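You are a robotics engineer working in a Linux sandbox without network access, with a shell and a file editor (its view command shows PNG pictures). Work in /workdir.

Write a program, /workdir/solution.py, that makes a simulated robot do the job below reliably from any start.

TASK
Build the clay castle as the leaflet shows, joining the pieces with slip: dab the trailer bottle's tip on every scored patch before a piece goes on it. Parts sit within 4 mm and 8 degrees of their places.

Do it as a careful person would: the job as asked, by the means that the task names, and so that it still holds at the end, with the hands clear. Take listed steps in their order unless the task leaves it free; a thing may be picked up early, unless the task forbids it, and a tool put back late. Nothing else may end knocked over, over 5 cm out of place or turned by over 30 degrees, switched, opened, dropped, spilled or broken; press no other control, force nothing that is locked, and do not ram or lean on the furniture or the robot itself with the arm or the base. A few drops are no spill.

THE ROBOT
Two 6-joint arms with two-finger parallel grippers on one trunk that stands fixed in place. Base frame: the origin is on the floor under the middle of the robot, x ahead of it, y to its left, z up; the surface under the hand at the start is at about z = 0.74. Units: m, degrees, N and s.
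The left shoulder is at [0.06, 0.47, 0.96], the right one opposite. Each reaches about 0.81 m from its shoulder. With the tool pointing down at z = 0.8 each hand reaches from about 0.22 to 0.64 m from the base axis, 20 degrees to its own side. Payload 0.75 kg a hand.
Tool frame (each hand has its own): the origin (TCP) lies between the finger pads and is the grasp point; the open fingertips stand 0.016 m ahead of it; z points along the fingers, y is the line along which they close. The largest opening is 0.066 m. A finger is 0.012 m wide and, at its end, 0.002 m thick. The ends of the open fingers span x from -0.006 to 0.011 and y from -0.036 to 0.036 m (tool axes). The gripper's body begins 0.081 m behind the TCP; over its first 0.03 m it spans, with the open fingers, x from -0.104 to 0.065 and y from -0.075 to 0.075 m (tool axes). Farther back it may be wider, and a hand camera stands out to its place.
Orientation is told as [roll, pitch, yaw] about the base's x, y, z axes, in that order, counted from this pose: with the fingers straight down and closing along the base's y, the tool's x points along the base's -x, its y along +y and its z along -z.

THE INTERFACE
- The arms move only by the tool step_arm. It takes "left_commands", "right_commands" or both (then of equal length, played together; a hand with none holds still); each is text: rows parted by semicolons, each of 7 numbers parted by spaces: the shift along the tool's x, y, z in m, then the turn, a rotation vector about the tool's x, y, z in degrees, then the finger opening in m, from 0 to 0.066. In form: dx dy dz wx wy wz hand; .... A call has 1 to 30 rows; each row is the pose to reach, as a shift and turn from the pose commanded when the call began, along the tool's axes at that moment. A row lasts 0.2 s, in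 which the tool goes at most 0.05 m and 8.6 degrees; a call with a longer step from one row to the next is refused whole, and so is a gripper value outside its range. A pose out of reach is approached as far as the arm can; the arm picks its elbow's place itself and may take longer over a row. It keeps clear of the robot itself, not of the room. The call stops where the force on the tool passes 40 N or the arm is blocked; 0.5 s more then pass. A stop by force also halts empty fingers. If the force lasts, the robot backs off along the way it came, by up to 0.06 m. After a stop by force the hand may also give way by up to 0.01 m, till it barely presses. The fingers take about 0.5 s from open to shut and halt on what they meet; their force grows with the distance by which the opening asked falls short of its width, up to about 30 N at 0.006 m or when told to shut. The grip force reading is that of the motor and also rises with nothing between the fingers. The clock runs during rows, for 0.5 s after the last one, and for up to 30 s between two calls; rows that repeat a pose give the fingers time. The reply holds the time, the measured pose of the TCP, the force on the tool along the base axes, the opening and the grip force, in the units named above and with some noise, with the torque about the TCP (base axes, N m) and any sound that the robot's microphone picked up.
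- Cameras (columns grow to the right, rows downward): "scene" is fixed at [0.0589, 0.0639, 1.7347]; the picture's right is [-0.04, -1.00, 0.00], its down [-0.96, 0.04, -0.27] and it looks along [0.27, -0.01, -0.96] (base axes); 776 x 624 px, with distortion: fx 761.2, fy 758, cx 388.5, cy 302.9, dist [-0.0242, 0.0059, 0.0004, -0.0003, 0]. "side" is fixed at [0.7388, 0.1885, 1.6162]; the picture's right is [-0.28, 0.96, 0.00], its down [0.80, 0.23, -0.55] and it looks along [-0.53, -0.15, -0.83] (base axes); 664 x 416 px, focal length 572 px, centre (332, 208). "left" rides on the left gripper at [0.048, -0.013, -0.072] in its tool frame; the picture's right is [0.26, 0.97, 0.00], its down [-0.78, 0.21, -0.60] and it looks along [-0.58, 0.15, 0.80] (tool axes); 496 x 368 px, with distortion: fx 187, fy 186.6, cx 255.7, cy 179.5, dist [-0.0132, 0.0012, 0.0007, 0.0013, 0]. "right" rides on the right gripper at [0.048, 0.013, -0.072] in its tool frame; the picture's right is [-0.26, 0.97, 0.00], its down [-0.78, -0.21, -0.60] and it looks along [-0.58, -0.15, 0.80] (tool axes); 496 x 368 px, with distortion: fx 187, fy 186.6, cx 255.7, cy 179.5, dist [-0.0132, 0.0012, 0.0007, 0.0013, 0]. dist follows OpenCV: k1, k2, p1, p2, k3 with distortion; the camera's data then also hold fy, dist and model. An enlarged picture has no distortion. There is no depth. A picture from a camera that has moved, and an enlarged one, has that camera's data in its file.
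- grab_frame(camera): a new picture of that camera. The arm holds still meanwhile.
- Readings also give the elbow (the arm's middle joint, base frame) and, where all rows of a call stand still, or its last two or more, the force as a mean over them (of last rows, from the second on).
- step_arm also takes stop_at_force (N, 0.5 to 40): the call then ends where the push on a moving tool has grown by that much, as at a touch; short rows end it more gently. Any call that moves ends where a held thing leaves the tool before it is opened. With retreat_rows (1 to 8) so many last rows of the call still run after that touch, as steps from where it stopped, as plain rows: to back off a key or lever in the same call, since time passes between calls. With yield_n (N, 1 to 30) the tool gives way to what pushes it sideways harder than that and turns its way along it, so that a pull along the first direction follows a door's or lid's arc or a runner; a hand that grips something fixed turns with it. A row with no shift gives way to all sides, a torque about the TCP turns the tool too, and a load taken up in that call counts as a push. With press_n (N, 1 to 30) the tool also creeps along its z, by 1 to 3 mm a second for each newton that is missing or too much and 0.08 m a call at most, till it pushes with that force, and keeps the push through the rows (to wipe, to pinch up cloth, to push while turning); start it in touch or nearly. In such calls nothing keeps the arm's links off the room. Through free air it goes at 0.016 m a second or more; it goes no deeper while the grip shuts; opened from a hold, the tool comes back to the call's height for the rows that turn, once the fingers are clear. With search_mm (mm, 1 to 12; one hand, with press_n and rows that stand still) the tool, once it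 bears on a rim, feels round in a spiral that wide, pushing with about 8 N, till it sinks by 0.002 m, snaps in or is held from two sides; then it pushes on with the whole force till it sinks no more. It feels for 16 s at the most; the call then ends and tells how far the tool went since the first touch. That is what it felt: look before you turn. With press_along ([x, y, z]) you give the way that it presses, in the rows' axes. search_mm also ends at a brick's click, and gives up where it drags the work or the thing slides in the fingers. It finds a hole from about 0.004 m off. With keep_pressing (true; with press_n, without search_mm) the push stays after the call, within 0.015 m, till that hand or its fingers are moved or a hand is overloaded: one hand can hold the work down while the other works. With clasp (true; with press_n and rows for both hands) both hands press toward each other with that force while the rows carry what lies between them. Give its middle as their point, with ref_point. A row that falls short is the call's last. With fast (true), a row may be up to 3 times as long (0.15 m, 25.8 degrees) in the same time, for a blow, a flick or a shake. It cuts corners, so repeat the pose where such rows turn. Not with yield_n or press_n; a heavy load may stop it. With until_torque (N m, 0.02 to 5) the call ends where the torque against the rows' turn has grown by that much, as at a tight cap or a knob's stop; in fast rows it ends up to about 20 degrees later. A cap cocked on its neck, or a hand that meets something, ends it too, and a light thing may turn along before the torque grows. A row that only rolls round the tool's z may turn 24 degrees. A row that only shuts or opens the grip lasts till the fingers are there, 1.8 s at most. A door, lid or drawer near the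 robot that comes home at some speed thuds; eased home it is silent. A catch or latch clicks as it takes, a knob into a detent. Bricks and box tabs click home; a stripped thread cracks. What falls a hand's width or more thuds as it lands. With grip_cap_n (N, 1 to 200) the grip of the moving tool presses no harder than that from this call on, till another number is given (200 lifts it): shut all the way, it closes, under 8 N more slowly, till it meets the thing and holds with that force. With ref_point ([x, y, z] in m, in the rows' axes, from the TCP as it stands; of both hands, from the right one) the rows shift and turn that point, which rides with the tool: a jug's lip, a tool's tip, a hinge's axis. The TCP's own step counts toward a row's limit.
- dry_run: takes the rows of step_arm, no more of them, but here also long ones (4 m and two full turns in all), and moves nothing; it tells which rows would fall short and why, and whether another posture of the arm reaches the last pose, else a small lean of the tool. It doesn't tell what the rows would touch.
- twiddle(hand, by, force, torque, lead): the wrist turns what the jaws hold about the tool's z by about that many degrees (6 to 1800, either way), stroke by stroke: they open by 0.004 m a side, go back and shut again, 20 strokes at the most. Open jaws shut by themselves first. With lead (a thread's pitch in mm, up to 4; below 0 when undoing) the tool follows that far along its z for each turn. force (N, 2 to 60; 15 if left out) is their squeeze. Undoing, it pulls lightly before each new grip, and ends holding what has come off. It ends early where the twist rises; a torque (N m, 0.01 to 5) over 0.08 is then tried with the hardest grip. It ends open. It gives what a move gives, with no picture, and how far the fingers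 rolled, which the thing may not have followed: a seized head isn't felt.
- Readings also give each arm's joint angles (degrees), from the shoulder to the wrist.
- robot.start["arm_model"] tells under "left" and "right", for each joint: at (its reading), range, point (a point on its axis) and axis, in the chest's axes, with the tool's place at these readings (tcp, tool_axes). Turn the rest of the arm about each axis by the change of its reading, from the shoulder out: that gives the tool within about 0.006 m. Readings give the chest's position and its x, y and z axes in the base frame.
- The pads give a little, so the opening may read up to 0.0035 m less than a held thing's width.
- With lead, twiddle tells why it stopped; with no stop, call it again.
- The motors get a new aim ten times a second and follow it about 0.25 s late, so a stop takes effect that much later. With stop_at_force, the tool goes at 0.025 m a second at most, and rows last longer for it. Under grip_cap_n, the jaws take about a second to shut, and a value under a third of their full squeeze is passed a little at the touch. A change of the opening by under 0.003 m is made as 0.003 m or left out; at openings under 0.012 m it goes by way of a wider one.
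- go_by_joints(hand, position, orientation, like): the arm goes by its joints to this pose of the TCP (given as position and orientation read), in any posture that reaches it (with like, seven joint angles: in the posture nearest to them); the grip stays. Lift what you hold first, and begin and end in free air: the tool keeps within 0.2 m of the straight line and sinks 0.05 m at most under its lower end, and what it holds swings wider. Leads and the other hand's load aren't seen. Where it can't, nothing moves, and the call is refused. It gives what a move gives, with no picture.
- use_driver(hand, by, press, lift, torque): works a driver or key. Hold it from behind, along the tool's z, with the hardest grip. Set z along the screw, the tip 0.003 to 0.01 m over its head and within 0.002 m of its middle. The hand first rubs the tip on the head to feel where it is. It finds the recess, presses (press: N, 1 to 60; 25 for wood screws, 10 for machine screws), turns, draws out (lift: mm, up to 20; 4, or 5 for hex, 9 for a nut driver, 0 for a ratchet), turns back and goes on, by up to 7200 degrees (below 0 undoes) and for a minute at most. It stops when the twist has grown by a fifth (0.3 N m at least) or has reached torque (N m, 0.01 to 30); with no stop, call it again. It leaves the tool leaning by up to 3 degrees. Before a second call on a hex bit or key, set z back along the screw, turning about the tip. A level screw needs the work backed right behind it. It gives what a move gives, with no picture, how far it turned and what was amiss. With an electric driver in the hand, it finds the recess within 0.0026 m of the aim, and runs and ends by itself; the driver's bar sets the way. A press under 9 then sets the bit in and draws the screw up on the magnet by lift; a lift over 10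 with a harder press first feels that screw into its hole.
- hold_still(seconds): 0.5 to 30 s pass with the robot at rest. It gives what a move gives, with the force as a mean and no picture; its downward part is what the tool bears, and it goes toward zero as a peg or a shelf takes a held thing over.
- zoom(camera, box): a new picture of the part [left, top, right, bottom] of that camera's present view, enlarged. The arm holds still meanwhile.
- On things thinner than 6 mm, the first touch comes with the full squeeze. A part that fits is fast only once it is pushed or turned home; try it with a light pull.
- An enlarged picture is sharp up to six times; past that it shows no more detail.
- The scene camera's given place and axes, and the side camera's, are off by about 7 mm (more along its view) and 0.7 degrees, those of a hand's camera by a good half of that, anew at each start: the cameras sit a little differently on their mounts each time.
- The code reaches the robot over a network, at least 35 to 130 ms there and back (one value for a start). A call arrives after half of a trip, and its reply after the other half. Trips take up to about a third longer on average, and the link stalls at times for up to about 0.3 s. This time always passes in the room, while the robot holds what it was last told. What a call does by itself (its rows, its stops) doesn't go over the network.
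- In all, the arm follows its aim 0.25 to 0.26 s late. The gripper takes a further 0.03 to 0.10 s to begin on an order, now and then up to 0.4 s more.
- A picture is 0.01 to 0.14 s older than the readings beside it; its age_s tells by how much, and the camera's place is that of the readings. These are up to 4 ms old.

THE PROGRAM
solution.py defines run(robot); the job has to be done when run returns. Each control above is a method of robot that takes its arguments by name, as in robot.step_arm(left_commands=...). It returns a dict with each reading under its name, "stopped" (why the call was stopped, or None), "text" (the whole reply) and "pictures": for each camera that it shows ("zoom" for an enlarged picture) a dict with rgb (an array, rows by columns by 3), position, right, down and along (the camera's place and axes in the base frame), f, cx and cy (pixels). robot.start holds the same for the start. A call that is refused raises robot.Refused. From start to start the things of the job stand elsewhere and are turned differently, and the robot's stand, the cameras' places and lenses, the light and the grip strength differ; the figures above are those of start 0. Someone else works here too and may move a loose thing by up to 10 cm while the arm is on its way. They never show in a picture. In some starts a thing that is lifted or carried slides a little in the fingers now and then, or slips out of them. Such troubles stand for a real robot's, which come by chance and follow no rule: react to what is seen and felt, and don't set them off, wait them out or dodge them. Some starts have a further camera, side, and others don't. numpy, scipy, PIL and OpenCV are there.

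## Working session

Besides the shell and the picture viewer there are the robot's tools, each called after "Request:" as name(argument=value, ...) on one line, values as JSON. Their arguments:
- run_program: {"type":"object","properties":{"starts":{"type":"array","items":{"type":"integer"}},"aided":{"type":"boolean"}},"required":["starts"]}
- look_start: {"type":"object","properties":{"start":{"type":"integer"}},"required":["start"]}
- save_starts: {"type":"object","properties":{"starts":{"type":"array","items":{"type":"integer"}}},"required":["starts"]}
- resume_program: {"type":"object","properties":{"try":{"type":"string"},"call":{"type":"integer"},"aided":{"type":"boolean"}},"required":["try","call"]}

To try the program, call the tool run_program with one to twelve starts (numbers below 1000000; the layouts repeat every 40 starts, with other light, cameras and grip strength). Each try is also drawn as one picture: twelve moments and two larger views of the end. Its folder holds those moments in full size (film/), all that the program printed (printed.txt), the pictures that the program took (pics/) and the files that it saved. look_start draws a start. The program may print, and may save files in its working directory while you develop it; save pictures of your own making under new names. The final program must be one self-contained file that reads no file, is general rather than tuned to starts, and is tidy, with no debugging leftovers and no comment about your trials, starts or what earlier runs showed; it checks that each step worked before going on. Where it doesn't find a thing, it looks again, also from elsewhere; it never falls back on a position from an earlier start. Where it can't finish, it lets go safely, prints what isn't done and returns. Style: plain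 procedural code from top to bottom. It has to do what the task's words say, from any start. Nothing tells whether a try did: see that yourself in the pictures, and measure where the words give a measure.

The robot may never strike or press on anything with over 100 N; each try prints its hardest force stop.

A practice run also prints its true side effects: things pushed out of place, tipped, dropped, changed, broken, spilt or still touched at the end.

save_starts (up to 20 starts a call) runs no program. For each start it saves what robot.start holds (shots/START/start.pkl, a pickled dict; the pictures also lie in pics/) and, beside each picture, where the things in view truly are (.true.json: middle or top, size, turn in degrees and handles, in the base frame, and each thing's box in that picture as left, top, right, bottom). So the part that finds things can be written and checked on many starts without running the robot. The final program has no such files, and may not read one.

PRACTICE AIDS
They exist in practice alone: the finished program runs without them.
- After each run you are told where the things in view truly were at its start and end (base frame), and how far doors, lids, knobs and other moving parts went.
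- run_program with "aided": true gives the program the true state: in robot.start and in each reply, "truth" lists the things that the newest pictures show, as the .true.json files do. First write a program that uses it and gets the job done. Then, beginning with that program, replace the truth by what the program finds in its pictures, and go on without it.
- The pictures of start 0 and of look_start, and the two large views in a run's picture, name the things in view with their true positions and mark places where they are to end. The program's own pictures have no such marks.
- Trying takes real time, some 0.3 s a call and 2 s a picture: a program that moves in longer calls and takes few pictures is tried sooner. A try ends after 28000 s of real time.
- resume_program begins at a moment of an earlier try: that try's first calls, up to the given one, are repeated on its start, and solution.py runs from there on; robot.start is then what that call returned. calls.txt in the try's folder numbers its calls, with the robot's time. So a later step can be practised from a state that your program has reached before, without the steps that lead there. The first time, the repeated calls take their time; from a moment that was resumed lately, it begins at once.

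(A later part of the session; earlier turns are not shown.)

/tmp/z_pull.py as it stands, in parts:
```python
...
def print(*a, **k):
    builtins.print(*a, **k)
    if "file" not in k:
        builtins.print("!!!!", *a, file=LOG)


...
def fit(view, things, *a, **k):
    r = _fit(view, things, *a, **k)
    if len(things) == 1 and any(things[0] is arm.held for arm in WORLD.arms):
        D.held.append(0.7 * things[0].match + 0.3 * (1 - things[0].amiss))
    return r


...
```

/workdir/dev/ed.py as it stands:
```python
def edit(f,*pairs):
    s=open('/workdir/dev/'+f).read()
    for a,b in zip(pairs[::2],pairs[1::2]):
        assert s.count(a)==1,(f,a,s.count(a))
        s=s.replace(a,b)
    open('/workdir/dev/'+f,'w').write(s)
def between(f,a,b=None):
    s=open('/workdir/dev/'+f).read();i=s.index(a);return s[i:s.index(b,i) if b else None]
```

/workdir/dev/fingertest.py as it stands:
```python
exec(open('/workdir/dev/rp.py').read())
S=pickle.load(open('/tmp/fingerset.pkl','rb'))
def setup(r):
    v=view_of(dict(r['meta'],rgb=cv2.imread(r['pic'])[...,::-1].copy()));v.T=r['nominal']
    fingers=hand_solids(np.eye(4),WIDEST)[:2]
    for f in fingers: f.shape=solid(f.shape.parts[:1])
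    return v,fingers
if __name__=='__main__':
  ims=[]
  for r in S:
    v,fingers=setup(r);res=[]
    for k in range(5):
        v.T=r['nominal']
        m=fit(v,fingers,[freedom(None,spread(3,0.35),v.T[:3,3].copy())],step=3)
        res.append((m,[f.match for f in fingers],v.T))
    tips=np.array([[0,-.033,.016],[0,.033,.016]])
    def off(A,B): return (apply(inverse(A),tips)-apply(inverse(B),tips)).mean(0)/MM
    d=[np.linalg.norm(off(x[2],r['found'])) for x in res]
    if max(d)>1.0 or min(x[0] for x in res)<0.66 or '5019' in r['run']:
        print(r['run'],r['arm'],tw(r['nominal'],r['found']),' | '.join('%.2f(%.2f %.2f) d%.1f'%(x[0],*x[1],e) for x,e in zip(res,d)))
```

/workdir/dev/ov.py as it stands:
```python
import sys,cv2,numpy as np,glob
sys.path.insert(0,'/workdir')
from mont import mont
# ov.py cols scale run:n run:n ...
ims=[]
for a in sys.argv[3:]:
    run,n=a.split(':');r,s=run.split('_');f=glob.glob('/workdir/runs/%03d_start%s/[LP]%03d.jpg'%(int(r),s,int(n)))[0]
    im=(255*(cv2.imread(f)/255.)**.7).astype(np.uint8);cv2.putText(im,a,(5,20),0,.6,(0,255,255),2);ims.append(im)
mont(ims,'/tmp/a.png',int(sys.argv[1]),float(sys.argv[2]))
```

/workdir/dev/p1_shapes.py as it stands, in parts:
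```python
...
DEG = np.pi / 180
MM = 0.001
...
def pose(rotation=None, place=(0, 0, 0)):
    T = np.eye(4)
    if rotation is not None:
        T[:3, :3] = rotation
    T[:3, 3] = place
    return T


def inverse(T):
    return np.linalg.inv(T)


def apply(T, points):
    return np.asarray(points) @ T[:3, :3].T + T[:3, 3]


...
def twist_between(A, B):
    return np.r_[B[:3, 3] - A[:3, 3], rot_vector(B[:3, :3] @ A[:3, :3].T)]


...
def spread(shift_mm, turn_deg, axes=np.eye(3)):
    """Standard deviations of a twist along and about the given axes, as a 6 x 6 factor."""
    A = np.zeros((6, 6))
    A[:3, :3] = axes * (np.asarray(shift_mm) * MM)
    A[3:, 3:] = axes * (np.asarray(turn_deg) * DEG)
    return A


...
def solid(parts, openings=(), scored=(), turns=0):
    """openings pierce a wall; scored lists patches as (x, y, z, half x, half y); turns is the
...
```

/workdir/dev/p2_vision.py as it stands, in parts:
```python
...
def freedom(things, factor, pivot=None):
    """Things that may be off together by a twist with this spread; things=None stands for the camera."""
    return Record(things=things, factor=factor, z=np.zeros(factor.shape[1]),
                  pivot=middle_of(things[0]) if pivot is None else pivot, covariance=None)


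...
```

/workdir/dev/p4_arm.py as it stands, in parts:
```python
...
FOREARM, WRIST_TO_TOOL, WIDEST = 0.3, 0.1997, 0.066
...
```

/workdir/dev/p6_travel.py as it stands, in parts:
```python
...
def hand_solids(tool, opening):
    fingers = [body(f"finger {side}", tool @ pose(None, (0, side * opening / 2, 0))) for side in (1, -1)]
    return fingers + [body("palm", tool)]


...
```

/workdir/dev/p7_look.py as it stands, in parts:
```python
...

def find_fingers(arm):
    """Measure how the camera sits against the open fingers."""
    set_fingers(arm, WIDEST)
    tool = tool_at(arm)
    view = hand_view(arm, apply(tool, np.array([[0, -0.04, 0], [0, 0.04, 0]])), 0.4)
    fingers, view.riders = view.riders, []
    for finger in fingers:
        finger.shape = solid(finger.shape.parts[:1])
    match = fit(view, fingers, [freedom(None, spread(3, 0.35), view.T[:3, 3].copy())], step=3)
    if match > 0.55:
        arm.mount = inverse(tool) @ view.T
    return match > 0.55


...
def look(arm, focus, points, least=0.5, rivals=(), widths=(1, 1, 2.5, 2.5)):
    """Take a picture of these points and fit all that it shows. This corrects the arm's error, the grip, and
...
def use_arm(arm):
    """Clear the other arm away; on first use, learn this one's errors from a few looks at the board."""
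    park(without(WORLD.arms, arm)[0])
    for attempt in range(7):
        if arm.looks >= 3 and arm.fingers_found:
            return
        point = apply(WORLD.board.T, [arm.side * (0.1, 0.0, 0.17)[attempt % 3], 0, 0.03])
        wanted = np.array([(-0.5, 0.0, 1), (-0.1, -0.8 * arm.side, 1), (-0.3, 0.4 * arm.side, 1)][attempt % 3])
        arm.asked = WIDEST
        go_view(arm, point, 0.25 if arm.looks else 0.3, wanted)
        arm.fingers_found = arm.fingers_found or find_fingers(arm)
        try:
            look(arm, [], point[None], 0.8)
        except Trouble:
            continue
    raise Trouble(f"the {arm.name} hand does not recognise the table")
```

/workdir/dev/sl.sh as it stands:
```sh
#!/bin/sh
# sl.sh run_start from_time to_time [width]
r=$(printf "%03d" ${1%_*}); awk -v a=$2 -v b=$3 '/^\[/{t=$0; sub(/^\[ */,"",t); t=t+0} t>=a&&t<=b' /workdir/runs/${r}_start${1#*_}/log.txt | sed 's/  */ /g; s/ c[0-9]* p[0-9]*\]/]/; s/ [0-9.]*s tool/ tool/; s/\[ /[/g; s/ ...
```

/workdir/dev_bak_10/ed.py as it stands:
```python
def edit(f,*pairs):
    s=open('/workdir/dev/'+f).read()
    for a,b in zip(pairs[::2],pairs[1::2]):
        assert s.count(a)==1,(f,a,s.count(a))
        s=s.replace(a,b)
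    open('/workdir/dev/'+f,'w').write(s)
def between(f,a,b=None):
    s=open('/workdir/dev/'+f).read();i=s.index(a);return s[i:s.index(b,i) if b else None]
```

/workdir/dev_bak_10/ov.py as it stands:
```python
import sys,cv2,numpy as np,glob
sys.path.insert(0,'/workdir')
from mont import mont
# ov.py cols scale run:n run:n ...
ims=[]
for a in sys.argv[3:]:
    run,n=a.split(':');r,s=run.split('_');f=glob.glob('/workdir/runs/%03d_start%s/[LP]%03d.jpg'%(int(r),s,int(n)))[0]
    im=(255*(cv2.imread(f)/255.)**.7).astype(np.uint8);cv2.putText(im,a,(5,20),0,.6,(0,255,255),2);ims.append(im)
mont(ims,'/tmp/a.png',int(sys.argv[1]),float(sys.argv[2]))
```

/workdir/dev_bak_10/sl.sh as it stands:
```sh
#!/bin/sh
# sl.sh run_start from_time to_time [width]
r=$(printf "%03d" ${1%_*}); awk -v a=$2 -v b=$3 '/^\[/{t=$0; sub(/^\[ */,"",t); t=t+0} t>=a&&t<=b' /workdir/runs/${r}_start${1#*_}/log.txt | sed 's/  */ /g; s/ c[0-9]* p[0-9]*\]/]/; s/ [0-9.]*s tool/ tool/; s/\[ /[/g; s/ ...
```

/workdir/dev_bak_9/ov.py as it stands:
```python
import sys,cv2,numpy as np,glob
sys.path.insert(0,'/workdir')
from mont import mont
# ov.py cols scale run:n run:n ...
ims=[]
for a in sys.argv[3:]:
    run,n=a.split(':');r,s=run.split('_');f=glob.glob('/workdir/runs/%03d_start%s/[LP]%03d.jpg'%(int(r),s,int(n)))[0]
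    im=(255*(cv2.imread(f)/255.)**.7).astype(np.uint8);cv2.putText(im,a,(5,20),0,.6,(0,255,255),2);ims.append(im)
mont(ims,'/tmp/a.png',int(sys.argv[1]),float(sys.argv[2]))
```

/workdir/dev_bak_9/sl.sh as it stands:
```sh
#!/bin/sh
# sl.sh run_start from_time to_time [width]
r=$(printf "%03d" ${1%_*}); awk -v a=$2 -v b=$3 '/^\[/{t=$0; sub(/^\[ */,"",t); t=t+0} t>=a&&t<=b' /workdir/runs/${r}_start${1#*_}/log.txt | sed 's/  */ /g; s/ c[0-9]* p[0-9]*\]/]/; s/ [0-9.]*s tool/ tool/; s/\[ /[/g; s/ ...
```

```bash
cd /workdir/dev; cat > /tmp/f.py <<'E'
exec(open('/workdir/dev/fingertest.py').read().split("if __name__")[0])
tips=np.array([[0,-.033,.016],[0,.033,.016]])
def off(A,B): return (apply(inverse(A),tips)-apply(inverse(B),tips)).mean(0)/MM
rows=[]
for r in S:
    v,fingers=setup(r);res=[]
    for f in fingers: f.shape.sharp=f.shape.sharp&False
    t0=time.time()
    for depth in (0,-6,6,-12,12,0,-6,6):
        v.T=r['nominal']@pose(None,(0,0,depth*MM))
        m=fit(v,fingers,[freedom(None,spread(3.5,0.35),v.T[:3,3].copy())],step=3)
        res.append((min(f.match for f in fingers),v.T,depth))
    res.sort(key=lambda x:-x[0])
    d=off(res[0][1],r['found'])
    rival=[x[0] for x in res if np.linalg.norm(off(x[1],res[0][1]))>1.5]
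    hits=sum(np.linalg.norm(off(x[1],res[0][1]))<0.7 for x in res)
    rows.append(np.r_[res[0][0],max(rival+[0]),hits,d,off(res[0][1],r['nominal']),time.time()-t0])
    if np.linalg.norm(d)>0.8 or res[0][0]<0.8 or max(rival+[0])>0.55 or hits<3: print(r['run'],r['arm'],rows[-1].round(2))
rows=np.array(rows);print(rows.mean(0),rows.std(0),rows.min(0),rows.max(0),sep='\n')
E
OMP_NUM_THREADS=1 python3 /tmp/f.py
```

```text
040_start100 left [ 1.    0.68  5.   -0.02 -0.03  0.12 -5.35 -0.39  6.21  0.24]
040_start108 right [ 0.99  0.55  5.    0.01 -0.01  0.04  4.39  1.02  5.14  0.19]
040_start109 left [ 1.    0.59  7.    0.01  0.   -0.05 -0.72 -1.79 -2.19  0.19]
040_start109 right [ 0.99  0.56  7.   -0.   -0.01 -0.    2.14  0.03 -2.43  0.19]
040_start111 right [ 1.    0.65  7.    0.   -0.03  0.19  3.43  5.62  5.71  0.2 ]
040_start139 right [ 0.98  0.75  5.   -0.   -0.11  0.26 -2.41 -2.21  7.34  0.19]
040_start72 right [ 0.96  0.55  6.   -0.01  0.01 -0.05 -2.49  3.3   3.24  0.19]
040_start80 left [ 1.    0.62  6.    0.    0.   -0.01 -3.29 -3.53  1.47  0.2 ]
040_start88 right [ 0.95  0.63  5.    0.01  0.01  0.04  6.27 -1.21  6.1   0.2 ]
041_start112 right [ 0.99  0.56  6.    0.01 -0.03  0.16  5.58 -0.55  5.03  0.2 ]
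041_start120 left [ 0.97  0.87  7.    0.02  0.   -0.07  3.51 -1.15  4.83  0.2 ]
041_start120 right [ 0.94  0.85  5.   -0.01 -0.01  0.05 -2.19 -0.95  8.7   0.19]
041_start41 right [ 1.    0.69  4.   -0.5  -0.44  1.66  2.27 -0.67 -9.22  0.21]
041_start55 left [ 0.98  0.67  6.   -0.   -0.    0.01 -4.21 -3.42  3.23  0.22]
041_start63 left [ 0.95  0.83  6.    0.01  0.07 -0.16 -0.46 -3.54  8.99  0.21]
041_start73 right [ 0.93  0.84  5.   -0.28 -0.25  0.99 -6.94 -4.05  7.28  0.19]
041_start74 left [ 0.99  0.57  6.   -0.    0.    0.01 -3.05 -2.18  5.43  0.19]
042_start2010 left [ 0.94  0.59  7.   -0.   -0.02  0.1   2.67 -0.45  1.56  0.19]
042_start2022 left [  1.     0.39   1.    -1.77   1.33  -6.84  -4.77  -1.73 -13.86   0.19]
042_start2032 left [ 0.99  0.67  7.   -0.    0.04 -0.16 -1.45 -1.88  2.32  0.2 ]
042_start2037 left [ 1.    0.57  7.   -0.   -0.    0.01 -1.52  0.57 -0.11  0.2 ]
042_start2039 right [ 0.98  0.59  7.    0.01  0.01  0.01  0.97 -0.47  7.14  0.22]
045_start2048 left [ 1.    0.56  5.    0.    0.   -0.02 -0.22  4.08 -7.37  0.21]
045_start2049 left [ 0.96  0.85  6.   -0.02 -0.01  0.04  1.4  -5.28  4.39  0.21]
045_start2049 right [ 0.99  0.55  7.   -0.    0.01 -0.02  1.25  2.55  2.78  0.2 ]
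045_start2064 left [ 0.99  0.79  5.    0.    0.03 -0.15 -5.31 -1.84  6.36  0.22]
045_start2067 right [ 0.94  0.57  7.   -0.    0.01 -0.    1.85 -0.13  6.19  0.21]
045_start2069 right [ 0.99  0.71  7.   -0.01 -0.04  0.2  -3.12 -2.23  0.32  0.21]
045_start2072 right [ 0.97  0.61  5.    0.   -0.    0.02 -2.05  1.54  4.86  0.21]
048_start3021 left [ 0.97  0.84  7.    0.01  0.01 -0.02 -0.31 -0.83  0.83  0.21]
048_start3021 right [ 0.99  0.58  7.    0.    0.    0.01  0.84  2.23 -1.68  0.21]
048_start3049 left [ 0.98  0.57  7.   -0.01  0.02 -0.07  3.46 -4.72 -1.73  0.22]
048_start3072 left [ 1.    0.6   7.   -0.   -0.04  0.21 -2.22  2.58  2.66  0.21]
048_start3072 right [ 0.98  0.58  7.   -0.01 -0.04  0.18 -2.3  -0.93 -1.42  0.22]
049_start4003 right [ 0.99  0.66  6.    0.01  0.   -0.01 -4.54  2.46 -2.63  0.22]
049_start4009 left [ 0.94  0.88  6.    0.    0.02 -0.16  0.98 -9.64  3.54  0.22]
049_start4009 right [ 0.97  0.42  5.   -0.3  -0.16  0.75 -0.78 -0.22 10.66  0.22]
049_start4010 left [ 1.    0.66  4.    0.    0.   -0.02 -5.08 -3.22 -1.92  0.23]
049_start4014 right [ 0.98  0.66  7.   -0.    0.04 -0.2   0.86  1.42  3.53  0.24]
049_start4024 right [ 0.99  0.69  5.   -0.    0.01 -0.03  1.91 -2.64 -6.51  0.22]
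049_start4031 right [ 0.96  0.64  7.    0.01  0.    0.01  0.02 -2.4   4.57  0.22]
050_start4010 left [ 1.    0.75  4.   -0.    0.   -0.01 -5.04 -3.21 -1.96  0.2 ]
051_start4003 left [ 0.98  0.82  6.   -0.01 -0.01  0.02  1.84 -0.15  0.78  0.2 ]
051_start4003 right [ 0.99  0.64  6.    0.01 -0.    0.   -4.31  2.64 -2.34  0.2 ]
051_start4010 left [ 1.    0.57  5.   -0.    0.   -0.01 -5.12 -3.24 -1.97  0.2 ]
052_start4009 left [ 0.94  0.83  5.   -0.    0.01 -0.15  0.79 -9.95  3.83  0.21]
052_start4009 right [ 0.96  0.83  5.   -0.02  0.02 -0.11 -0.94 -0.1  10.72  0.21]
052_start4014 right [ 0.98  0.66  7.    0.    0.03 -0.16  0.92  0.97  3.9   0.21]
054_start4054 right [ 0.98  0.58  7.    0.   -0.01  0.01 -1.53 -1.61  3.33  0.23]
054_start4066 right [ 0.96  0.56  5.    0.02 -0.06  0.22  2.63 -1.8  -4.91  0.21]
054_start4068 right [ 0.98  0.61  5.   -0.   -0.02  0.14  0.37  1.68 -7.45  0.21]
056_start5049 left [ 0.96  0.84  6.   -0.    0.04 -0.2   1.39 -5.05  4.54  0.23]
056_start5053 left [ 0.97  0.59  7.    0.01 -0.02  0.14  1.69  0.87 -0.16  0.24]
056_start5056 left [ 0.98  0.77  7.    0.02 -0.05  0.12 -0.4  -2.69  6.18  0.21]
056_start5056 right [ 0.97  0.61  7.   -0.01 -0.01  0.12 -1.65 -0.24  4.03  0.22]
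056_start5064 right [ 0.95  0.82  7.    0.01 -0.04  0.19  2.48 -6.71  1.61  0.22]
057_start5014 right [ 0.97  0.59  6.    0.01  0.02 -0.13 -0.95 -0.23  6.67  0.2 ]
057_start5019 left [ 0.96  0.59  4.   -3.02 -2.66 10.77 -3.02 -0.1  13.06  0.2 ]
057_start5040 right [ 0.94  0.84  7.    0.02  0.03 -0.13 -0.98 -5.88  0.37  0.21]
057_start5072 left [ 0.94  0.85  5.    0.15 -0.12  0.22  1.23  0.13 10.23  0.2 ]
058_start5019 left [ 0.97  0.62  5.   -2.94 -2.51 10.51 -2.98  0.1  12.94  0.21]
058_start6000 left [ 1.    0.67  7.    0.    0.01 -0.   -3.1  -1.31  7.08  0.21]
058_start6006 right [ 0.98  0.55  6.   -0.01  0.01 -0.02 -2.98  4.04 -0.74  0.2 ]
058_start6013 left [ 0.94  0.85  6.    0.01 -0.04  0.19  4.25 -6.22  4.89  0.21]
058_start6024 left [ 0.97  0.88  7.    0.01  0.   -0.04  2.04  0.39  2.56  0.2 ]
058_start6030 right [ 0.99  0.67  6.   -0.01 -0.04  0.14 -2.44  2.57 -0.65  0.2 ]
058_start6035 left [ 1.    0.55  7.    0.01 -0.04  0.13  2.06 -2.2  -2.72  0.2 ]
058_start6035 right [ 1.    0.59  7.    0.01 -0.04  0.17  2.99  2.94  0.69  0.2 ]
[ 0.98   0.452  6.381 -0.041 -0.027  0.099 -0.141 -0.805 -0.378  0.207]
[0.018 0.216 1.057 0.323 0.276 1.174 2.587 2.789 4.766 0.01 ]
[  0.922   0.      1.     -3.019  -2.655  -6.845  -6.937  -9.946 -13.86    0.185]
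[ 1.     0.884  8.     0.147  1.334 10.765  6.892  8.542 13.062  0.24 ]
```

```bash
cd /workdir/dev; cp -r /workdir/dev /workdir/dev_bak_11 2>/dev/null; cat > /tmp/e.py <<'E'
from ed import *
edit('p7_look.py','''def find_fingers(arm):
    """Measure how the camera sits against the open fingers."""
    set_fingers(arm, WIDEST)
    tool = tool_at(arm)
    view = hand_view(arm, apply(tool, np.array([[0, -0.04, 0], [0, 0.04, 0]])), 0.4)
    fingers, view.riders = view.riders, []
    for finger in fingers:
        finger.shape = solid(finger.shape.parts[:1])
    match = fit(view, fingers, [freedom(None, spread(3, 0.35), view.T[:3, 3].copy())], step=3)
    if match > 0.55:
        arm.mount = inverse(tool) @ view.T
    return match > 0.55
''','''def find_fingers(arm, enough):
    """Measure how the camera sits against the open fingers. Both their outlines must match well enough."""
    set_fingers(arm, WIDEST)
    tool = tool_at(arm)
    view = hand_view(arm, apply(tool, np.array([[0, -0.043, 0], [0, 0.043, 0]])), 0.4)
    fingers, view.riders, given, best = view.riders, [], view.T, enough
    for finger in fingers:
        finger.shape = solid(finger.shape.parts[:1])
        finger.shape.sharp[:] = False
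    for depth in 3 * (0, -5, 5, -10, 10, -15, 15):
        view.T = given @ pose(None, (0, 0, depth * MM))
        fit(view, fingers, [freedom(None, spread(3.5, 0.35), view.T[:3, 3].copy())], step=3)
        match = min(finger.match for finger in fingers)
        if match > best:
            best, arm.mount = match, inverse(tool) @ view.T
    return best > enough
''','''    for attempt in range(7):
        if arm.looks >= 3 and arm.fingers_found:
            return
''','''    for attempt in range(9):
        if arm.looks >= 3:
            return
''','''        arm.fingers_found = arm.fingers_found or find_fingers(arm)
        try:
            look(arm, [], point[None], 0.8)
        except Trouble:
''','''        arm.fingers_found = arm.fingers_found or find_fingers(arm, 0.9 - 0.05 * attempt)
        try:
            if arm.fingers_found:
                look(arm, [], point[None], 0.8)
        except Trouble:
''')
E
PYTHONPATH=. python3 /tmp/e.py; grep -n "fingers_found\|arm.looks" p*.py; grep -n "def solid" -A28 p1_shapes.py
cat > /tmp/f.py <<'E'
exec(open('/workdir/dev/fingertest.py').read().split("if __name__")[0])
tips=np.array([[0,-.033,.016],[0,.033,.016]])
def off(A,B): return (apply(inverse(A),tips)-apply(inverse(B),tips)).mean(0)/MM
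set_fingers=lambda *a:None
tool_at=lambda a:np.eye(4)
rows=[]
for r in S:
    v,fingers=setup(r);v.riders=hand_solids(np.eye(4),WIDEST)[:2]
    hand_view=lambda *a:v
    arm=Record(mount=r['nominal'])
    ok=find_fingers(arm,0.9);d=off(arm.mount,r['found']);rows.append(np.r_[d,twist_between(r['nominal'],arm.mount)[3:]/DEG])
    if not ok or np.linalg.norm(d)>0.7: print(r['run'],r['arm'],ok,d)
rows=np.array(rows);print(np.median(np.abs(rows),0))
E
OMP_NUM_THREADS=1 python3 /tmp/f.py
```

```text
p4_arm.py:95:                 error=np.zeros(24), doubt=np.diag(ERROR_SPREAD ** 2), last_look=None, looks=0, fingers_found=False,
p7_look.py:151:    tries = [(1.5, T) for T in rivals] + [(width, None) for width in (widths if arm.looks > 1 else 8 * [1])]
p7_look.py:158:        arm.looks = min(arm.looks, 2)
p7_look.py:175:    arm.looks += 1
p7_look.py:202:        if gap(with_load(arm, tools[i]), things) < (22 if arm.looks else 29) * MM or hidden(
p7_look.py:218:        if arm.looks >= 3:
p7_look.py:223:        go_view(arm, point, 0.25 if arm.looks else 0.3, wanted)
p7_look.py:224:        arm.fingers_found = arm.fingers_found or find_fingers(arm, 0.9 - 0.05 * attempt)
p7_look.py:226:            if arm.fingers_found:
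pa_build.py:687:        if arm.looks < 3:
142:def solid(parts, openings=(), scored=(), turns=0):
143-    """openings pierce a wall; scored lists patches as (x, y, z, half x, half y); turns is the
144-    number of like positions in a full turn, 0 for a round thing."""
145-    ends, faces, sharp = [p.ends for p in parts], [p.faces for p in parts], [p.sharp for p in parts]
146-    for outline, side in itertools.product(openings, (-1, 1)):
147-        line = np.c_[outline[:, 0], np.full(len(outline), 4.8 * side), outline[:, 1]] * MM
148-        ends.append(np.stack([line, np.roll(line, 1, 0)], 1))
149-        faces.append(np.tile([0, side, 0, -4.8 * MM], (len(line), 2, 1)))
150-        sharp.append(np.ones(len(line), bool))
151-    corners = np.vstack([p.corners for p in parts])
152-    pierced = np.arange(sum(len(e) for e in ends)) >= sum(len(p.ends) for p in parts)
153-    middle = (corners.min(0) + corners.max(0)) / 2
154-    return Record(parts=parts, ends=np.vstack(ends), faces=np.vstack(faces), sharp=np.concatenate(sharp),
155-                  corners=corners, pierced=pierced, middle=middle,
156-                  middles=np.array([p.middle for p in parts]), radii=np.array([p.radius for p in parts]),
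157-                  radius=np.linalg.norm(corners - middle, axis=1).max(),
158-                  height=corners[:, 2].max(), openings=openings, turns=turns,
159-                  scored=np.array(scored, float).reshape(-1, 5) * MM)
160-
161-
162-def floor_plate():
163-    outline = [(sx * (79 + 15.6 * np.cos(a)), sy * (24.1 + 15.6 * np.sin(a)))
164-               for sx in (-1, 1) for sy in (-1, 1) for a in np.linspace(0, np.pi / 2, 5)]
165-    return convex([(x, y, z) for x, y in outline for z in (0, 9.2)])
166-
167-
168-def wall(half_length):
169-    return [block((-half_length, half_length), (-4.8, 4.8), (0, 54.8))]
170-
041_start41 right True [-0.499 -0.44   1.653]
041_start73 right True [-0.283 -0.245  0.989]
042_start2022 left True [-1.77   1.335 -6.847]
049_start4009 right True [-0.303 -0.162  0.744]
057_start5019 left True [-3.021 -2.658 10.772]
058_start5019 left True [-2.941 -2.505 10.501]
[0.005 0.018 0.062 0.137 0.178 0.175]
```

```bash
cd /workdir/dev; grep -n "window wall" ../runs/058_start6019/log.txt | cut -c1-200 | head -40
```

```text
2:[    6 c7 p3] P1 45.8s lost [] tipped [('bottle', 0), ('turret', 9), ('short wall', 0), ('short wall', 80), ('tower', 72), ('cone', 63)] unknown ['window wall', 'window wall', 'turret', 'short wall'
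13:[   60 c24 p11] ROUND ['window wall', 'short wall', 'short wall', 'gate wall']
25:[  112 c49 p22] pick window wall left tilt 30 at [534.8  67.2 748. ] cost 5.5 
27:[  120 c52 p23] L19 l q0.75 h 0.1s tool[-0.5 0.3 -0.6][0.3 0.1 0.1] window wall(295,0.77,0.59)[ 0.8 1. -0. ][-0. 0. 0.]
30:[  124 c55 p23] put_down window wall on board
38:[  137 c64 p26] L22 l q0.71 h 0.1s tool[ 0.2 0.3 -0.2][0.1 0. 0. ] window wall(292,0.74,0.43)[0.4 0.4 0. ][-0.  0.  0.5]
127:[  310 c164 p53] pick window wall right tilt 10 at [416.3 -38.2 748. ] cost 0.1 
129:[  322 c167 p54] L50 r q0.79 h 0.1s tool[-2. -0.6 1.3][ 0.1 -0.  0. ] window wall(274,0.81,0.67)[-0.1 1.5 -0. ][-0.  0.  0.1]
131:[  324 c169 p55] L51 r q0.74 h 0.1s tool[-0.2 -0.3 -0.1][-0. -0. 0.] window wall(279,0.76,0.55)[-0.1 -0.4 -0. ][-0. 0. 0.]
134:[  328 c172 p55] bring_to_castle window wall
146:[  347 c185 p59] L55 r q0.69 h 0.1s tool[-1.4 0.4 -0.3][-0. -0. -0.2] window wall(202,0.71,0.58)[5.5 1.2 0. ][-0.  0. -0.2] floor(154,0.99,0.89)[-1.6 -0.4 0. ][0. 0. 0.2] true-mine [-2.5  1.6  0.4
147:[  347 c185 p59]    SEAT window wall off [-1.2  8. ] true-mine [-2.5  1.5  0.4]
148:[  347 c185 p59] set_anew window wall False
149:[  347 c185 p59] pick window wall right tilt 10 at [ 541.  -121.1  758.3] cost 0.1 AGAIN
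159:[  363 c196 p61] take_in window wall age [138]
543:!!!! Not done: a window wall sits off its place.
```

```bash
cd /workdir/dev; sh sl.sh 58_6019 305 380 230; sed -n 246,442p pa_build.py
```

```text
[307] touch miss [0.1 0.3 2.][0.2 -0.3 -0.1] F [0.6, 0.7, 3.7]
[307] touch_down -> -0.5 0.0s
[309] fingers 62.4 -> 62.7
[310] pick window wall right tilt 10 at [416.3 -38.2 748.] cost 0.1 
[322] miss [0.7 -0.9 2.3][0.1 -0.2 -0.3] F [1.1, 1.1, 2.2]
[322] L50 r q0.79 h tool[-2. -0.6 1.3][0.1 0 0.] window wall(274,0.81,0.67)[-0.1 1.5 -0.][0 0. 0.1]
[324] miss [-1. -1.1 -2.2][-0.2 0.4 0.1] F [-0.8, -2.2, 1.1]
[324] L51 r q0.74 h tool[-0.2 -0.3 -0.1][0 0 0.] window wall(279,0.76,0.55)[-0.1 -0.4 -0.][0 0. 0.]
[326] miss [-0.1 0.7 1.3][0.1 -0.1 0.] F [0.3, 0.0, 2.0]
[327] fingers 0.0 -> 9.2
[328] bring_to_castle window wall
[330] L52 r q0.73 h0.87 tool[0.5 -0.6 -0.6][0 -0.1 -0.] floor(96,0.92,0.44)[0.2 0.3 0.][0 0. -0.] held(260)[0.5 0.3 -0.1][-0.3 0.4 0.3] true-mine [0.1 1.7 1.]
[333] miss [-1.1 -0.5 -2.8][-0.1 0 -0.1] F [-3.0, -1.7, 0.5]
[333] L53 r q1.09 h0.92 tool[0.1 -0.1 -0.1][0. -0.1 -0.] held(261)[0. 0. 0.1][-0.1 0. 0.1] true-mine [-0.3 0.9 0.4]
[336] miss [0.3 0 -0.][0 0.2 0.2] F [-2.9, -2.3, 1.6]
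[336] L54 r q1.07 h0.89 tool[-0.1 0 0.1][0. -0.1 -0.] held(258)[0. -0.1 0.5][0. 0.1 -0.3] true-mine [-0.4 1.1 0.8]
[338] touch miss [1.9 0.5 2.7][0.2 -0.3 0.2] F [2.5, 0.5, 3.8]
[338] touch_down -> 0.2 0.0s
[340] touch miss [1.7 0.4 2.8][0. -0.1 0.2] F [1.3, -1.0, 4.3]
[340] touch_down -> 0.3 0.0s
[342] fingers 33.6 -> 34.2
[344] measure_castle 1
[347] L55 r q0.69 h tool[-1.4 0.4 -0.3][0 0 -0.2] window wall(202,0.71,0.58)[5.5 1.2 0.][0 0. -0.2] floor(154,0.99,0.89)[-1.6 -0.4 0.][0. 0. 0.2] true-mine [-2.5 1.6 0.4]
[347] SEAT window wall off [-1.2 8.] true-mine [-2.5 1.5 0.4]
[347] set_anew window wall False
[347] pick window wall right tilt 10 at [541. -121.1 758.3] cost 0.1 AGAIN
[351] miss [1.9 0.2 3.2][0. -0.4 0.1] F [-0.5, -1.0, 2.3]
[351] L56 r q0.87 h tool[-0.1 -0.4 -0.1][0. -0.1 0.1]
[353] miss [-0.9 -1.1 -1.][-0.3 0.3 -0.] F [-1.4, -1.1, 1.4]
[355] miss [-0.3 1. 0.6][0.1 0. -0.] F [-0.9, -1.2, 1.4]
[356] fingers 0.0 -> 9.7
[358] L57 r q0.69 h0.87 tool[1.2 -0.6 -0.3][0 -0.1 0.] floor(98,0.71,0.48)[-5.6 2.1 0.][0 0. -0.1] held(260)[0.4 0.5 -0.][-0.6 0.2 0.3] true-mine [-6.8 5.9 -19.]
[360] touch miss [1.4 -0.9 1.5][0.4 -0.1 -0.4] F [1.5, 0.2, 4.3]
[362] fingers 33.6 -> 33.3
[362] lift_off -> STUCK 0.3s
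[363] take_in window wall age [138]
[363] measure_castle -1
[365] L58 r q0.72 h tool[-0.8 0.8 0.1][-0.1 0.1 -0.1] floor(343,0.74,0.68)[2.1 -1.1 0.][0. 0 0.]
[365] seats true-mine win 0.6 -2.7
[365] pick short wall right tilt 20 at [395.3 40.9 748.] cost 0.4 
[369] miss [-1.6 0.4 -1.4][0.4 0.3 0.2] F [1.3, 1.5, 2.5]
[369] L59 r q0.82 h tool[-1. -3.2 1.][0. 0.2 0.] short wall(179,0.84,0.69)[0.7 0.3 -0.][-0.1 0 -1.4]
[372] miss [-0.1 -0.6 -0.6][-0.4 0.1 -0.1] F [-1.4, -2.9, 2.1]
[372] L60 r q0.81 h tool[-0.1 -0.2 -0.1][0. 0. 0.] short wall(182,0.83,0.75)[-0.2 -0.4 -0.][-0.1 0. -0.4]
[374] miss [-0.8 0.3 0.7][0 -0.1 0.1] F [-0.3, -1.5, 1.9]
[375] fingers 0.0 -> 9.4
[376] bring_to_castle short wall
[378] L61 r q0.86 h0.86 tool[1.2 2.2 -0.4][0.2 -0.2 0.] floor(332,0.87,0.75)[0 -0.3 0.][0. 0. -0.] held(213)[-0.6 -0.3 1.3][0.3 -0.3 -0.7] true-mine [-1.3 0.6 1.9]
    piece.lost = True
    raise Trouble(f"no grasp takes the {piece.kind} to its place")


def aim_of(step):
    """The step's place, drawn half way toward where the pieces under it sit, and kept clear of those beside it."""
    offsets = [patch.under.seat[:3, 3] - patch.under.place[:3, 3] for patch in step.patches]
    aim = shifted(step.place, np.mean(offsets, 0) * [0.5, 0.5, 0])
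    beside = [body(other.kind, other.seat) for other in joined_steps() if other.place[2, 3] == step.place[2, 3]]
    for _ in range(3):
        if gap([body(step.kind, aim)], beside) < 1.1 * MM:
            aim = shifted(aim, step.aside / 10)
    return aim


def bring_to_castle(arm, step):
    """Carry the held piece to just above its place in the castle, and look. Gives that place."""
    piece, floor = arm.held, WORLD.floor
    place = hover_over(arm, floor, aim_of(step) @ likes_of(piece.shape), step.rise, step.aside)
    tool = floor.T @ place @ inverse(arm.grip)
    beside = joints_for(arm, shifted(tool, 20 * MM * UP + floor.T[:3, :3] @ step.aside))
    if settle(arm, joints_for(arm, shifted(tool, 6 * MM * UP)), [(beside, 1 + int(step.rise / 0.012))]) > 10 * MM:
        raise Trouble(f"the {piece.kind} met something on its way down")
    look_at_place(arm, floor, place)
    if not stays_wet(step, 0):
        raise Trouble(f"the slip for the {piece.kind} has dried")
    return place


def set_on_castle(arm, step, place):
    """Set the held piece on its place and let go. The slip soon takes hold, so it is lifted again only if the arm
    has brought it down well askew."""
    piece, floor = arm.held, WORLD.floor
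    step.tried, lead = piece, (shoulder_of(arm) - floor.T[:3, 3]) * [1, 1, 0] / 1400  # Pressing bends the arm outward.
    for allowed in np.array([1.4, 2.0, 3.0, np.inf]) * MM + step.slack:
        height = touch_down(arm, shifted(floor.T @ place @ inverse(arm.grip), lead))
        if height > 12 * MM:
            raise Trouble(f"the {piece.kind} met something on its way down")
        if abs(height) > 3.5 * MM and allowed < np.inf:  # The touch tells better than the pictures how low it hangs.
            arm.grip = arm.first_grip = inverse(tool_at(arm)) @ shifted(tool_at(arm) @ arm.grip, -height * UP)
            arm.jolted = True
            look_at_place(arm, floor, place)
        elif is_near(piece.kind, tool_at(arm) @ arm.grip, floor.T @ place, allowed):
            break
        else:
            lead = np.clip(lead - 0.4 * (tool_at(arm) @ arm.grip - floor.T @ place)[:3, 3] * [1, 1, 0], -2 * MM, 2 * MM)
    release(arm, floor.T @ place)


def shows_off_place(arm, piece, place):
    """Whether a look past the opened fingers shows the piece clearly, and off this place."""
    try:
        look(arm, [piece, WORLD.floor], corners_of(piece, WORLD.floor), 0.55, widths=4 * [1])
    except Trouble:
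        return False
    return piece.seen > 90 and not is_near(piece.kind, piece.T, WORLD.floor.T @ place, 2.5 * MM)


def lift_off(piece, carry):
    """Take a piece off the castle again. If its slip has set, the castle comes along and is put back: False."""
    arm, floor = carry.arm, WORLD.floor
    pick(piece, carry, True)
    place, rest, grip = piece.T, floor.T, arm.grip
    try:
        look(arm, [floor], np.vstack([held_corners(arm), corners_of(floor)]), 0.55, widths=4 * [1])
        free = miss_of(floor.T, rest)[0] < 1.6 * MM
    except Trouble:
        free = False
    if not free:
        floor.T, arm.grip = rest, grip
        settle(arm, joints_for(arm, place @ inverse(grip)), touch=True)
        release(arm, place)
    return free


def set_anew(piece, carry, step, place, at_once):
    """Take the piece again, at once or with a new grasp, and set it on its place. False if its slip has set."""
    arm, free = carry.arm, True
    try:
        if at_once:
            close_on(arm, piece, carry.width)
        else:
            free = lift_off(piece, carry)
        if free:
            set_on_castle(arm, step, place)
    except Trouble as trouble:
        if not piece.lost:
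            raise
        print(f"{WORLD.time:.0f} s: {trouble}")
    rise_from(arm, piece)
    return free


def join(piece, carry, step):
    """Carry a piece to its place and look at it from above. One that stands off is set anew."""
    arm, floor = carry.arm, WORLD.floor
    pick(piece, carry)
    place = bring_to_castle(arm, step)
    set_on_castle(arm, step, place)
    if piece.kind == "short wall" and shows_off_place(arm, piece, place):  # In the fingers it showed only edge on.
        set_anew(piece, carry, step, place, True)
    else:
        rise_from(arm, piece)
    for allowed in np.array([3.3, 3.8, np.inf]) * MM + step.slack:
        side = 1 if apply(inverse(floor.T) @ tool_at(arm), arm.mount[:3, 3])[1] > 0 else -1
        seat = find_seat(arm, step, piece, [side, -side])
        if seat is None:
            piece.lost = True
            raise Trouble(f"the {piece.kind} is not seen on the castle")
        if is_seated(step, seat, allowed) or not set_anew(piece, carry, step, place, False):
            break
    take_in(step, piece, seat)
    measure_castle(arm, -side)


def is_near(kind, T, goal, allowed):
    twist = twist_between(goal, T)
    return (np.linalg.norm(twist[:2]) < allowed and abs(twist[2]) < 4 * MM and np.linalg.norm(twist[3:5]) < 5 * DEG
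            and abs(twist[5]) * (SHAPES[kind].turns > 0) < 1.5 * DEG + allowed * 1.2 * DEG / MM)


def is_seated(step, seat, allowed):
    return any(is_near(step.kind, seat, place, allowed) for place in step.place @ likes_of(SHAPES[step.kind]))


def joined_steps():
    return [step for step in itertools.chain(*WORLD.rounds) if step.joined]


def shape_castle():
    """The floor's solid takes in the pieces that are joined to it."""
    parts = [convex(apply(step.seat, part.corners) / MM)
             for step in joined_steps() for part in SHAPES[step.kind].parts]
    WORLD.floor.shape = SHAPES["floor"] = solid(BARE_FLOOR.parts + parts, turns=1)


def take_in(step, piece, seat):
    """From now on the piece is part of the castle."""
    step.seat, step.joined = seat, WORLD.time
    WORLD.things, WORLD.pieces = without(WORLD.things, piece), without(WORLD.pieces, piece)
    shape_castle()


def measure_castle(arm, side, loose=()):
    """Look at the castle from above one side, and measure the seats of its pieces, and the poses of loose ones
    that stand on it, against the floor's rim."""
    floor, steps, loose = WORLD.floor, joined_steps(), list(loose)
    corners = corners_of(floor, *loose)
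    height = corners[:, 2].max() - floor.T[2, 3]
    middle = apply(floor.T, [0, 0, 0.5 * height])
    marks = np.vstack([apply(floor.T, FLOOR_ENDS)] + [apply(t.T, [0, 0, t.shape.height]) for t in 2 * loose])
    go_view(arm, middle, 0.15 + 0.5 * height, UP + 0.4 * side * floor.T[:3, 1], marks)
    view = look(arm, loose + [floor], corners, 0.4, widths=(1, 1, 3.2, 3.2))
    plate, pieces = body("bare floor", floor.T), [body(step.kind, floor.T @ step.seat) for step in steps]
    freedoms = [freedom([piece], loose_spread(piece, 0.7)) for piece in pieces + loose]
    before = [piece.T for piece in pieces + loose]
    fit(view, [plate] + pieces + loose, [freedom(None, spread(2, 0.25), middle)] + freedoms,
        [PLATFORM, WORLD.leaflet], without(present(), floor, *loose), 3, False)
    for piece, T in zip(pieces + loose, before):
        piece.T = twisted(T, 0.6 * twist_between(T, piece.T) * (min(plate.firm, piece.match) > 0.45), T[:3, 3])
    for step, piece in zip(steps, pieces):
        step.seat = inverse(floor.T) @ piece.T
    shape_castle()


def find_seat(arm, step, piece, sides):
    """How a loose piece stands on the step's place, seen from the first of these sides that tells; else None."""
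    last = vars(piece).copy()
    if piece.lost or not is_seated(step, inverse(WORLD.floor.T) @ piece.T, 14 * MM):
        piece.T = WORLD.floor.T @ max(step.place @ likes_of(piece.shape),
                                      key=lambda place: np.sum((WORLD.floor.T @ place * piece.T)[:3, :3]))
    piece.lost, piece.flat, piece.sure, piece.known = False, True, True, True
    for side in sides:
        try:
            measure_castle(arm, side, [piece])
        except Trouble:
            continue
        if is_seated(step, inverse(WORLD.floor.T) @ piece.T, 14 * MM):
            return inverse(WORLD.floor.T) @ piece.T
    vars(piece).update(last)
    return None


def review(step):
    """After a trouble, see whether the piece that was being set down stands on its patch; then its slip has set."""
    piece, arm, step.tried = step.tried, nearest_arm(apply(WORLD.floor.T, step.place[:3, 3])), None
    use_arm(arm)
    seat = find_seat(arm, step, piece, [-1, 1])
    if seat is not None:
        take_in(step, piece, seat)


# ---------------------------------------------------------------- slip

SLIP_LIFE, DRYING_TIME, SETTING_TIME, CARRY_TIME = 250.0, 360.0, 35.0, 35.0
```

```bash
cd /workdir/dev; python3 ov.py 3 1.0 58_6019:52 58_6019:53 58_6019:54 58_6019:55 58_6019:56 58_6019:57;  sed -n 1,165p pa_build.py
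```

```text
# ---------------------------------------------------------------- picking up and setting down

FLOOR_ENDS = np.array([(x, y, 9) for x in (-95, 95) for y in (-30, 0, 30)]) * MM


def clearing_height(piece, tool):
    """How far the fingers must rise from this grasp to be well over the piece."""
    return corners_of(piece)[:, 2].max() - apply(tool, [0, 0, 16 * MM])[2] + 20 * MM


def closed_grip(piece, tool):
    """How a piece sits once the fingers have closed on it from this pose: centred, and flat against the pads."""
    seen = inverse(piece.T) @ tool
    closing, pads = seen[:3, 1], apply(seen, PADS)
    square = closing * (np.abs(closing) == np.abs(closing).max() if piece.shape.turns else np.array([1, 1, 0]))
    square /= np.linalg.norm(square)
    slide = square * (square @ (piece.shape.middle - pads))
    return inverse(twisted(seen, np.r_[slide, rot_vector(rot_between(closing, square))], pads))


def close_on(arm, piece, width):
    set_fingers(arm, 0)
    if not -5 * MM < arm.opening - width < 3 * MM:
        set_fingers(arm, max(width, arm.opening) + 14 * MM)
        piece.lost = True
        raise Trouble(f"the fingers did not close on the {piece.kind}")
    arm.held, arm.width, arm.jolted = piece, width, not piece.flat
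    arm.grip = arm.first_grip = closed_grip(piece, tool_at(arm))


def pick(piece, carry, measured=False):
    """Look at the piece from just above, come down around it, close and lift."""
    arm, grasp = carry.arm, carry.grasp
    for thing in present():
        if thing.missed:
            if among(thing, WORLD.pieces):
                refute(thing)
            raise Trouble(f"the {thing.kind} seems to have moved")
    use_arm(arm)
    arm.asked = roomy_opening(piece.T @ grasp, carry.span, without(present(), piece) + [WORLD.leaflet, PLATFORM])
    way = way_out(piece.T @ grasp)
    above = min(clearing_height(piece, piece.T @ grasp), 0.06) * way
    variant = piece.variants[:1]
    for _ in range(3):
        approach(arm, shifted(piece.T @ grasp, above))
        look(arm, [] if measured else [piece], corners_of(piece))
        if variant and variant[0] is not piece.variants[0]:
            raise Trouble(f"the {piece.kind} lies another way up than it seemed")
        distance, angle = miss_of(tool_at(arm), shifted(piece.T @ grasp, above))
        if distance < 4 * MM and angle < 5 * DEG:
            break
    for attempt in range(3):
        settle(arm, joints_for(arm, piece.T @ grasp), way=way)
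        miss = tool_at(arm)[:3, 3] - (piece.T @ grasp)[:3, 3]
        if miss @ way > 7 * MM or attempt == 2 and np.linalg.norm(miss) > 4 * MM:
            raise Trouble(f"the fingers did not get around the {piece.kind}")
        if np.linalg.norm(miss - (miss @ way) * way) < 1.3 * MM and abs(miss @ way) < 1.6 * MM:
            break
    close_on(arm, piece, carry.width)
    if piece is WORLD.bottle:
        back_off(arm, 0.085 * way)
    else:  # A piece that does not lie flat may rest on a round tool, which a brisk lift would set rolling.
        back_off(arm, 0.03 * way, gently=not piece.flat)


def touch_down(arm, tool, before=()):
    """Lower the tool to this pose and on, till what it holds bears lightly. Gives the height where it touched."""
    for depth in np.array([2.5, 4.7, 7.0, 9.5]) * MM:
        short = settle(arm, joints_for(arm, shifted(tool, -depth * UP)), before, touch=True)
        if short > 1.3 * MM:
            return short - depth
        before = ()
    raise Trouble(f"the {arm.held.kind} met nothing where it should")


def release(arm, place):
    """Stop pressing, open the fingers, and leave the piece level on its place."""
    piece = arm.held
    send(arm, [links(arm, arm.q - expected_lag(arm, arm.q, 0.3 * arm.way))[2]])
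    tool = tool_at(arm)
    T = tool @ arm.grip
    piece.T = pose(rot_between(T[:3, :3] @ place[2, :3], UP) @ T[:3, :3], [*T[:2, 3], place[2, 3]])
    piece.flat, piece.sure, piece.rivals = piece is not WORLD.bottle, True, []
    arm.held = None
    set_fingers(arm, roomy_opening(tool, arm.width, without(present(), piece) + [WORLD.leaflet]))


def rise_from(arm, piece):
    tool = tool_at(arm)
    back_off(arm, np.clip(clearing_height(piece, tool), 0.02, 0.06) * way_out(tool))


def hover_over(arm, anchor, places, rise, aside, extras=0.0):
    """Carry the held thing over the best of these places (in the anchor's frame) and look. Gives that place."""
    grip = None
    for attempt in range(3):
        if grip is not arm.first_grip:
            grip, place = arm.first_grip, places[best_place(arm, anchor.T @ places, rise, extras)]
        above = rise * UP + anchor.T[:3, :3] @ aside
        if anchor is WORLD.floor and attempt == 0:
            view_castle(arm, shifted(anchor.T @ place @ inverse(arm.grip), above - 0.02 * UP))
        approach(arm, shifted(anchor.T @ place @ inverse(arm.grip), above))
        look_at_place(arm, anchor, place)
        distance, angle = miss_of(tool_at(arm) @ arm.grip, shifted(anchor.T @ place, above))
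        if distance < 3.5 * MM and angle < 5 * DEG:
            break
    return place


def held_corners(arm):
    return apply(tool_at(arm) @ arm.grip, arm.held.shape.corners)


def look_at_place(arm, anchor, place):
    points = [held_corners(arm), apply(anchor.T @ place, arm.held.shape.corners)]
    points += [corners_of(anchor)] * (anchor is not WORLD.board)
    look(arm, [anchor] * (anchor is WORLD.stand), np.vstack(points), 0.55)
    if anchor.missed:
        raise Trouble(f"the {anchor.kind} seems to have moved")


def go_over(arm, tool, spots):
    """Go to a place above this tool pose from which the camera shows the most of these spots of the castle."""
    points, things = apply(WORLD.floor.T, spots), present() + WORLD.fixtures
    sideways = (-105, -75, -45, -30, -15, 0, 15, 30, 45, 75, 105)
    moves = np.array(list(itertools.product(sideways, sideways, (28, 70), (0, 22))))
    tools = np.array([shifted(tool @ pose(rot_y(move[3] * DEG)), move[:3] * MM) for move in moves])

    def hindrance(i):
        return unseen_from(arm, tools[i], points, things) if gap(with_load(arm, tools[i]), things) > 9 * MM else np.inf

    cost = np.linalg.norm(moves[:, :3], axis=1) / 60 + moves[:, 3] / 22 + 0.2 * discomfort(arm, tools)
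    best, total = cheapest(cost, hindrance)
    goal = joints_for(arm, tools[best]) if total < np.inf else lifted(arm, joints_for(arm, tool), 0.03)
    drive(arm, way_to(arm, goal) + [(goal, 3), (goal, 1)])


def view_castle(arm, tool):
    """Measure the castle's pose from a place above this tool pose where the floor's rim shows well.
    If the load hides too much of it, the things around it serve as marks."""
    go_over(arm, tool, FLOOR_ENDS)
    floor, points = WORLD.floor, np.vstack([held_corners(arm), corners_of(WORLD.floor)])
    try:
        look(arm, [floor], points, 0.55, widths=(0.45, 1, 2.5, 2.5))
    except Trouble:
        if floor.seen > 25 and floor.match < 0.6:
            raise
        look(arm, [], points, 0.9)


def put_down(arm, anchor, places, rise=0.025, extras=0.0):
    """Set the held thing down on the board or in the stand."""
    piece, place = arm.held, hover_over(arm, anchor, places, rise, np.zeros(3), extras)
    tool = anchor.T @ place @ inverse(arm.grip)
    if touch_down(arm, tool, [(joints_for(arm, shifted(tool, 0.5 * rise * UP)), 3)]) > 9 * MM:
        raise Trouble(f"the {arm.held.kind} met something on its way down")
    release(arm, anchor.T @ place)
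    piece.lost = piece.kind in SELF_RIGHTING and tilt_of(piece.T) > 20 * DEG
    rise_from(arm, piece)
    if piece.lost:
        raise Trouble(f"the {piece.kind} was let go leaning and has to be found again")
```

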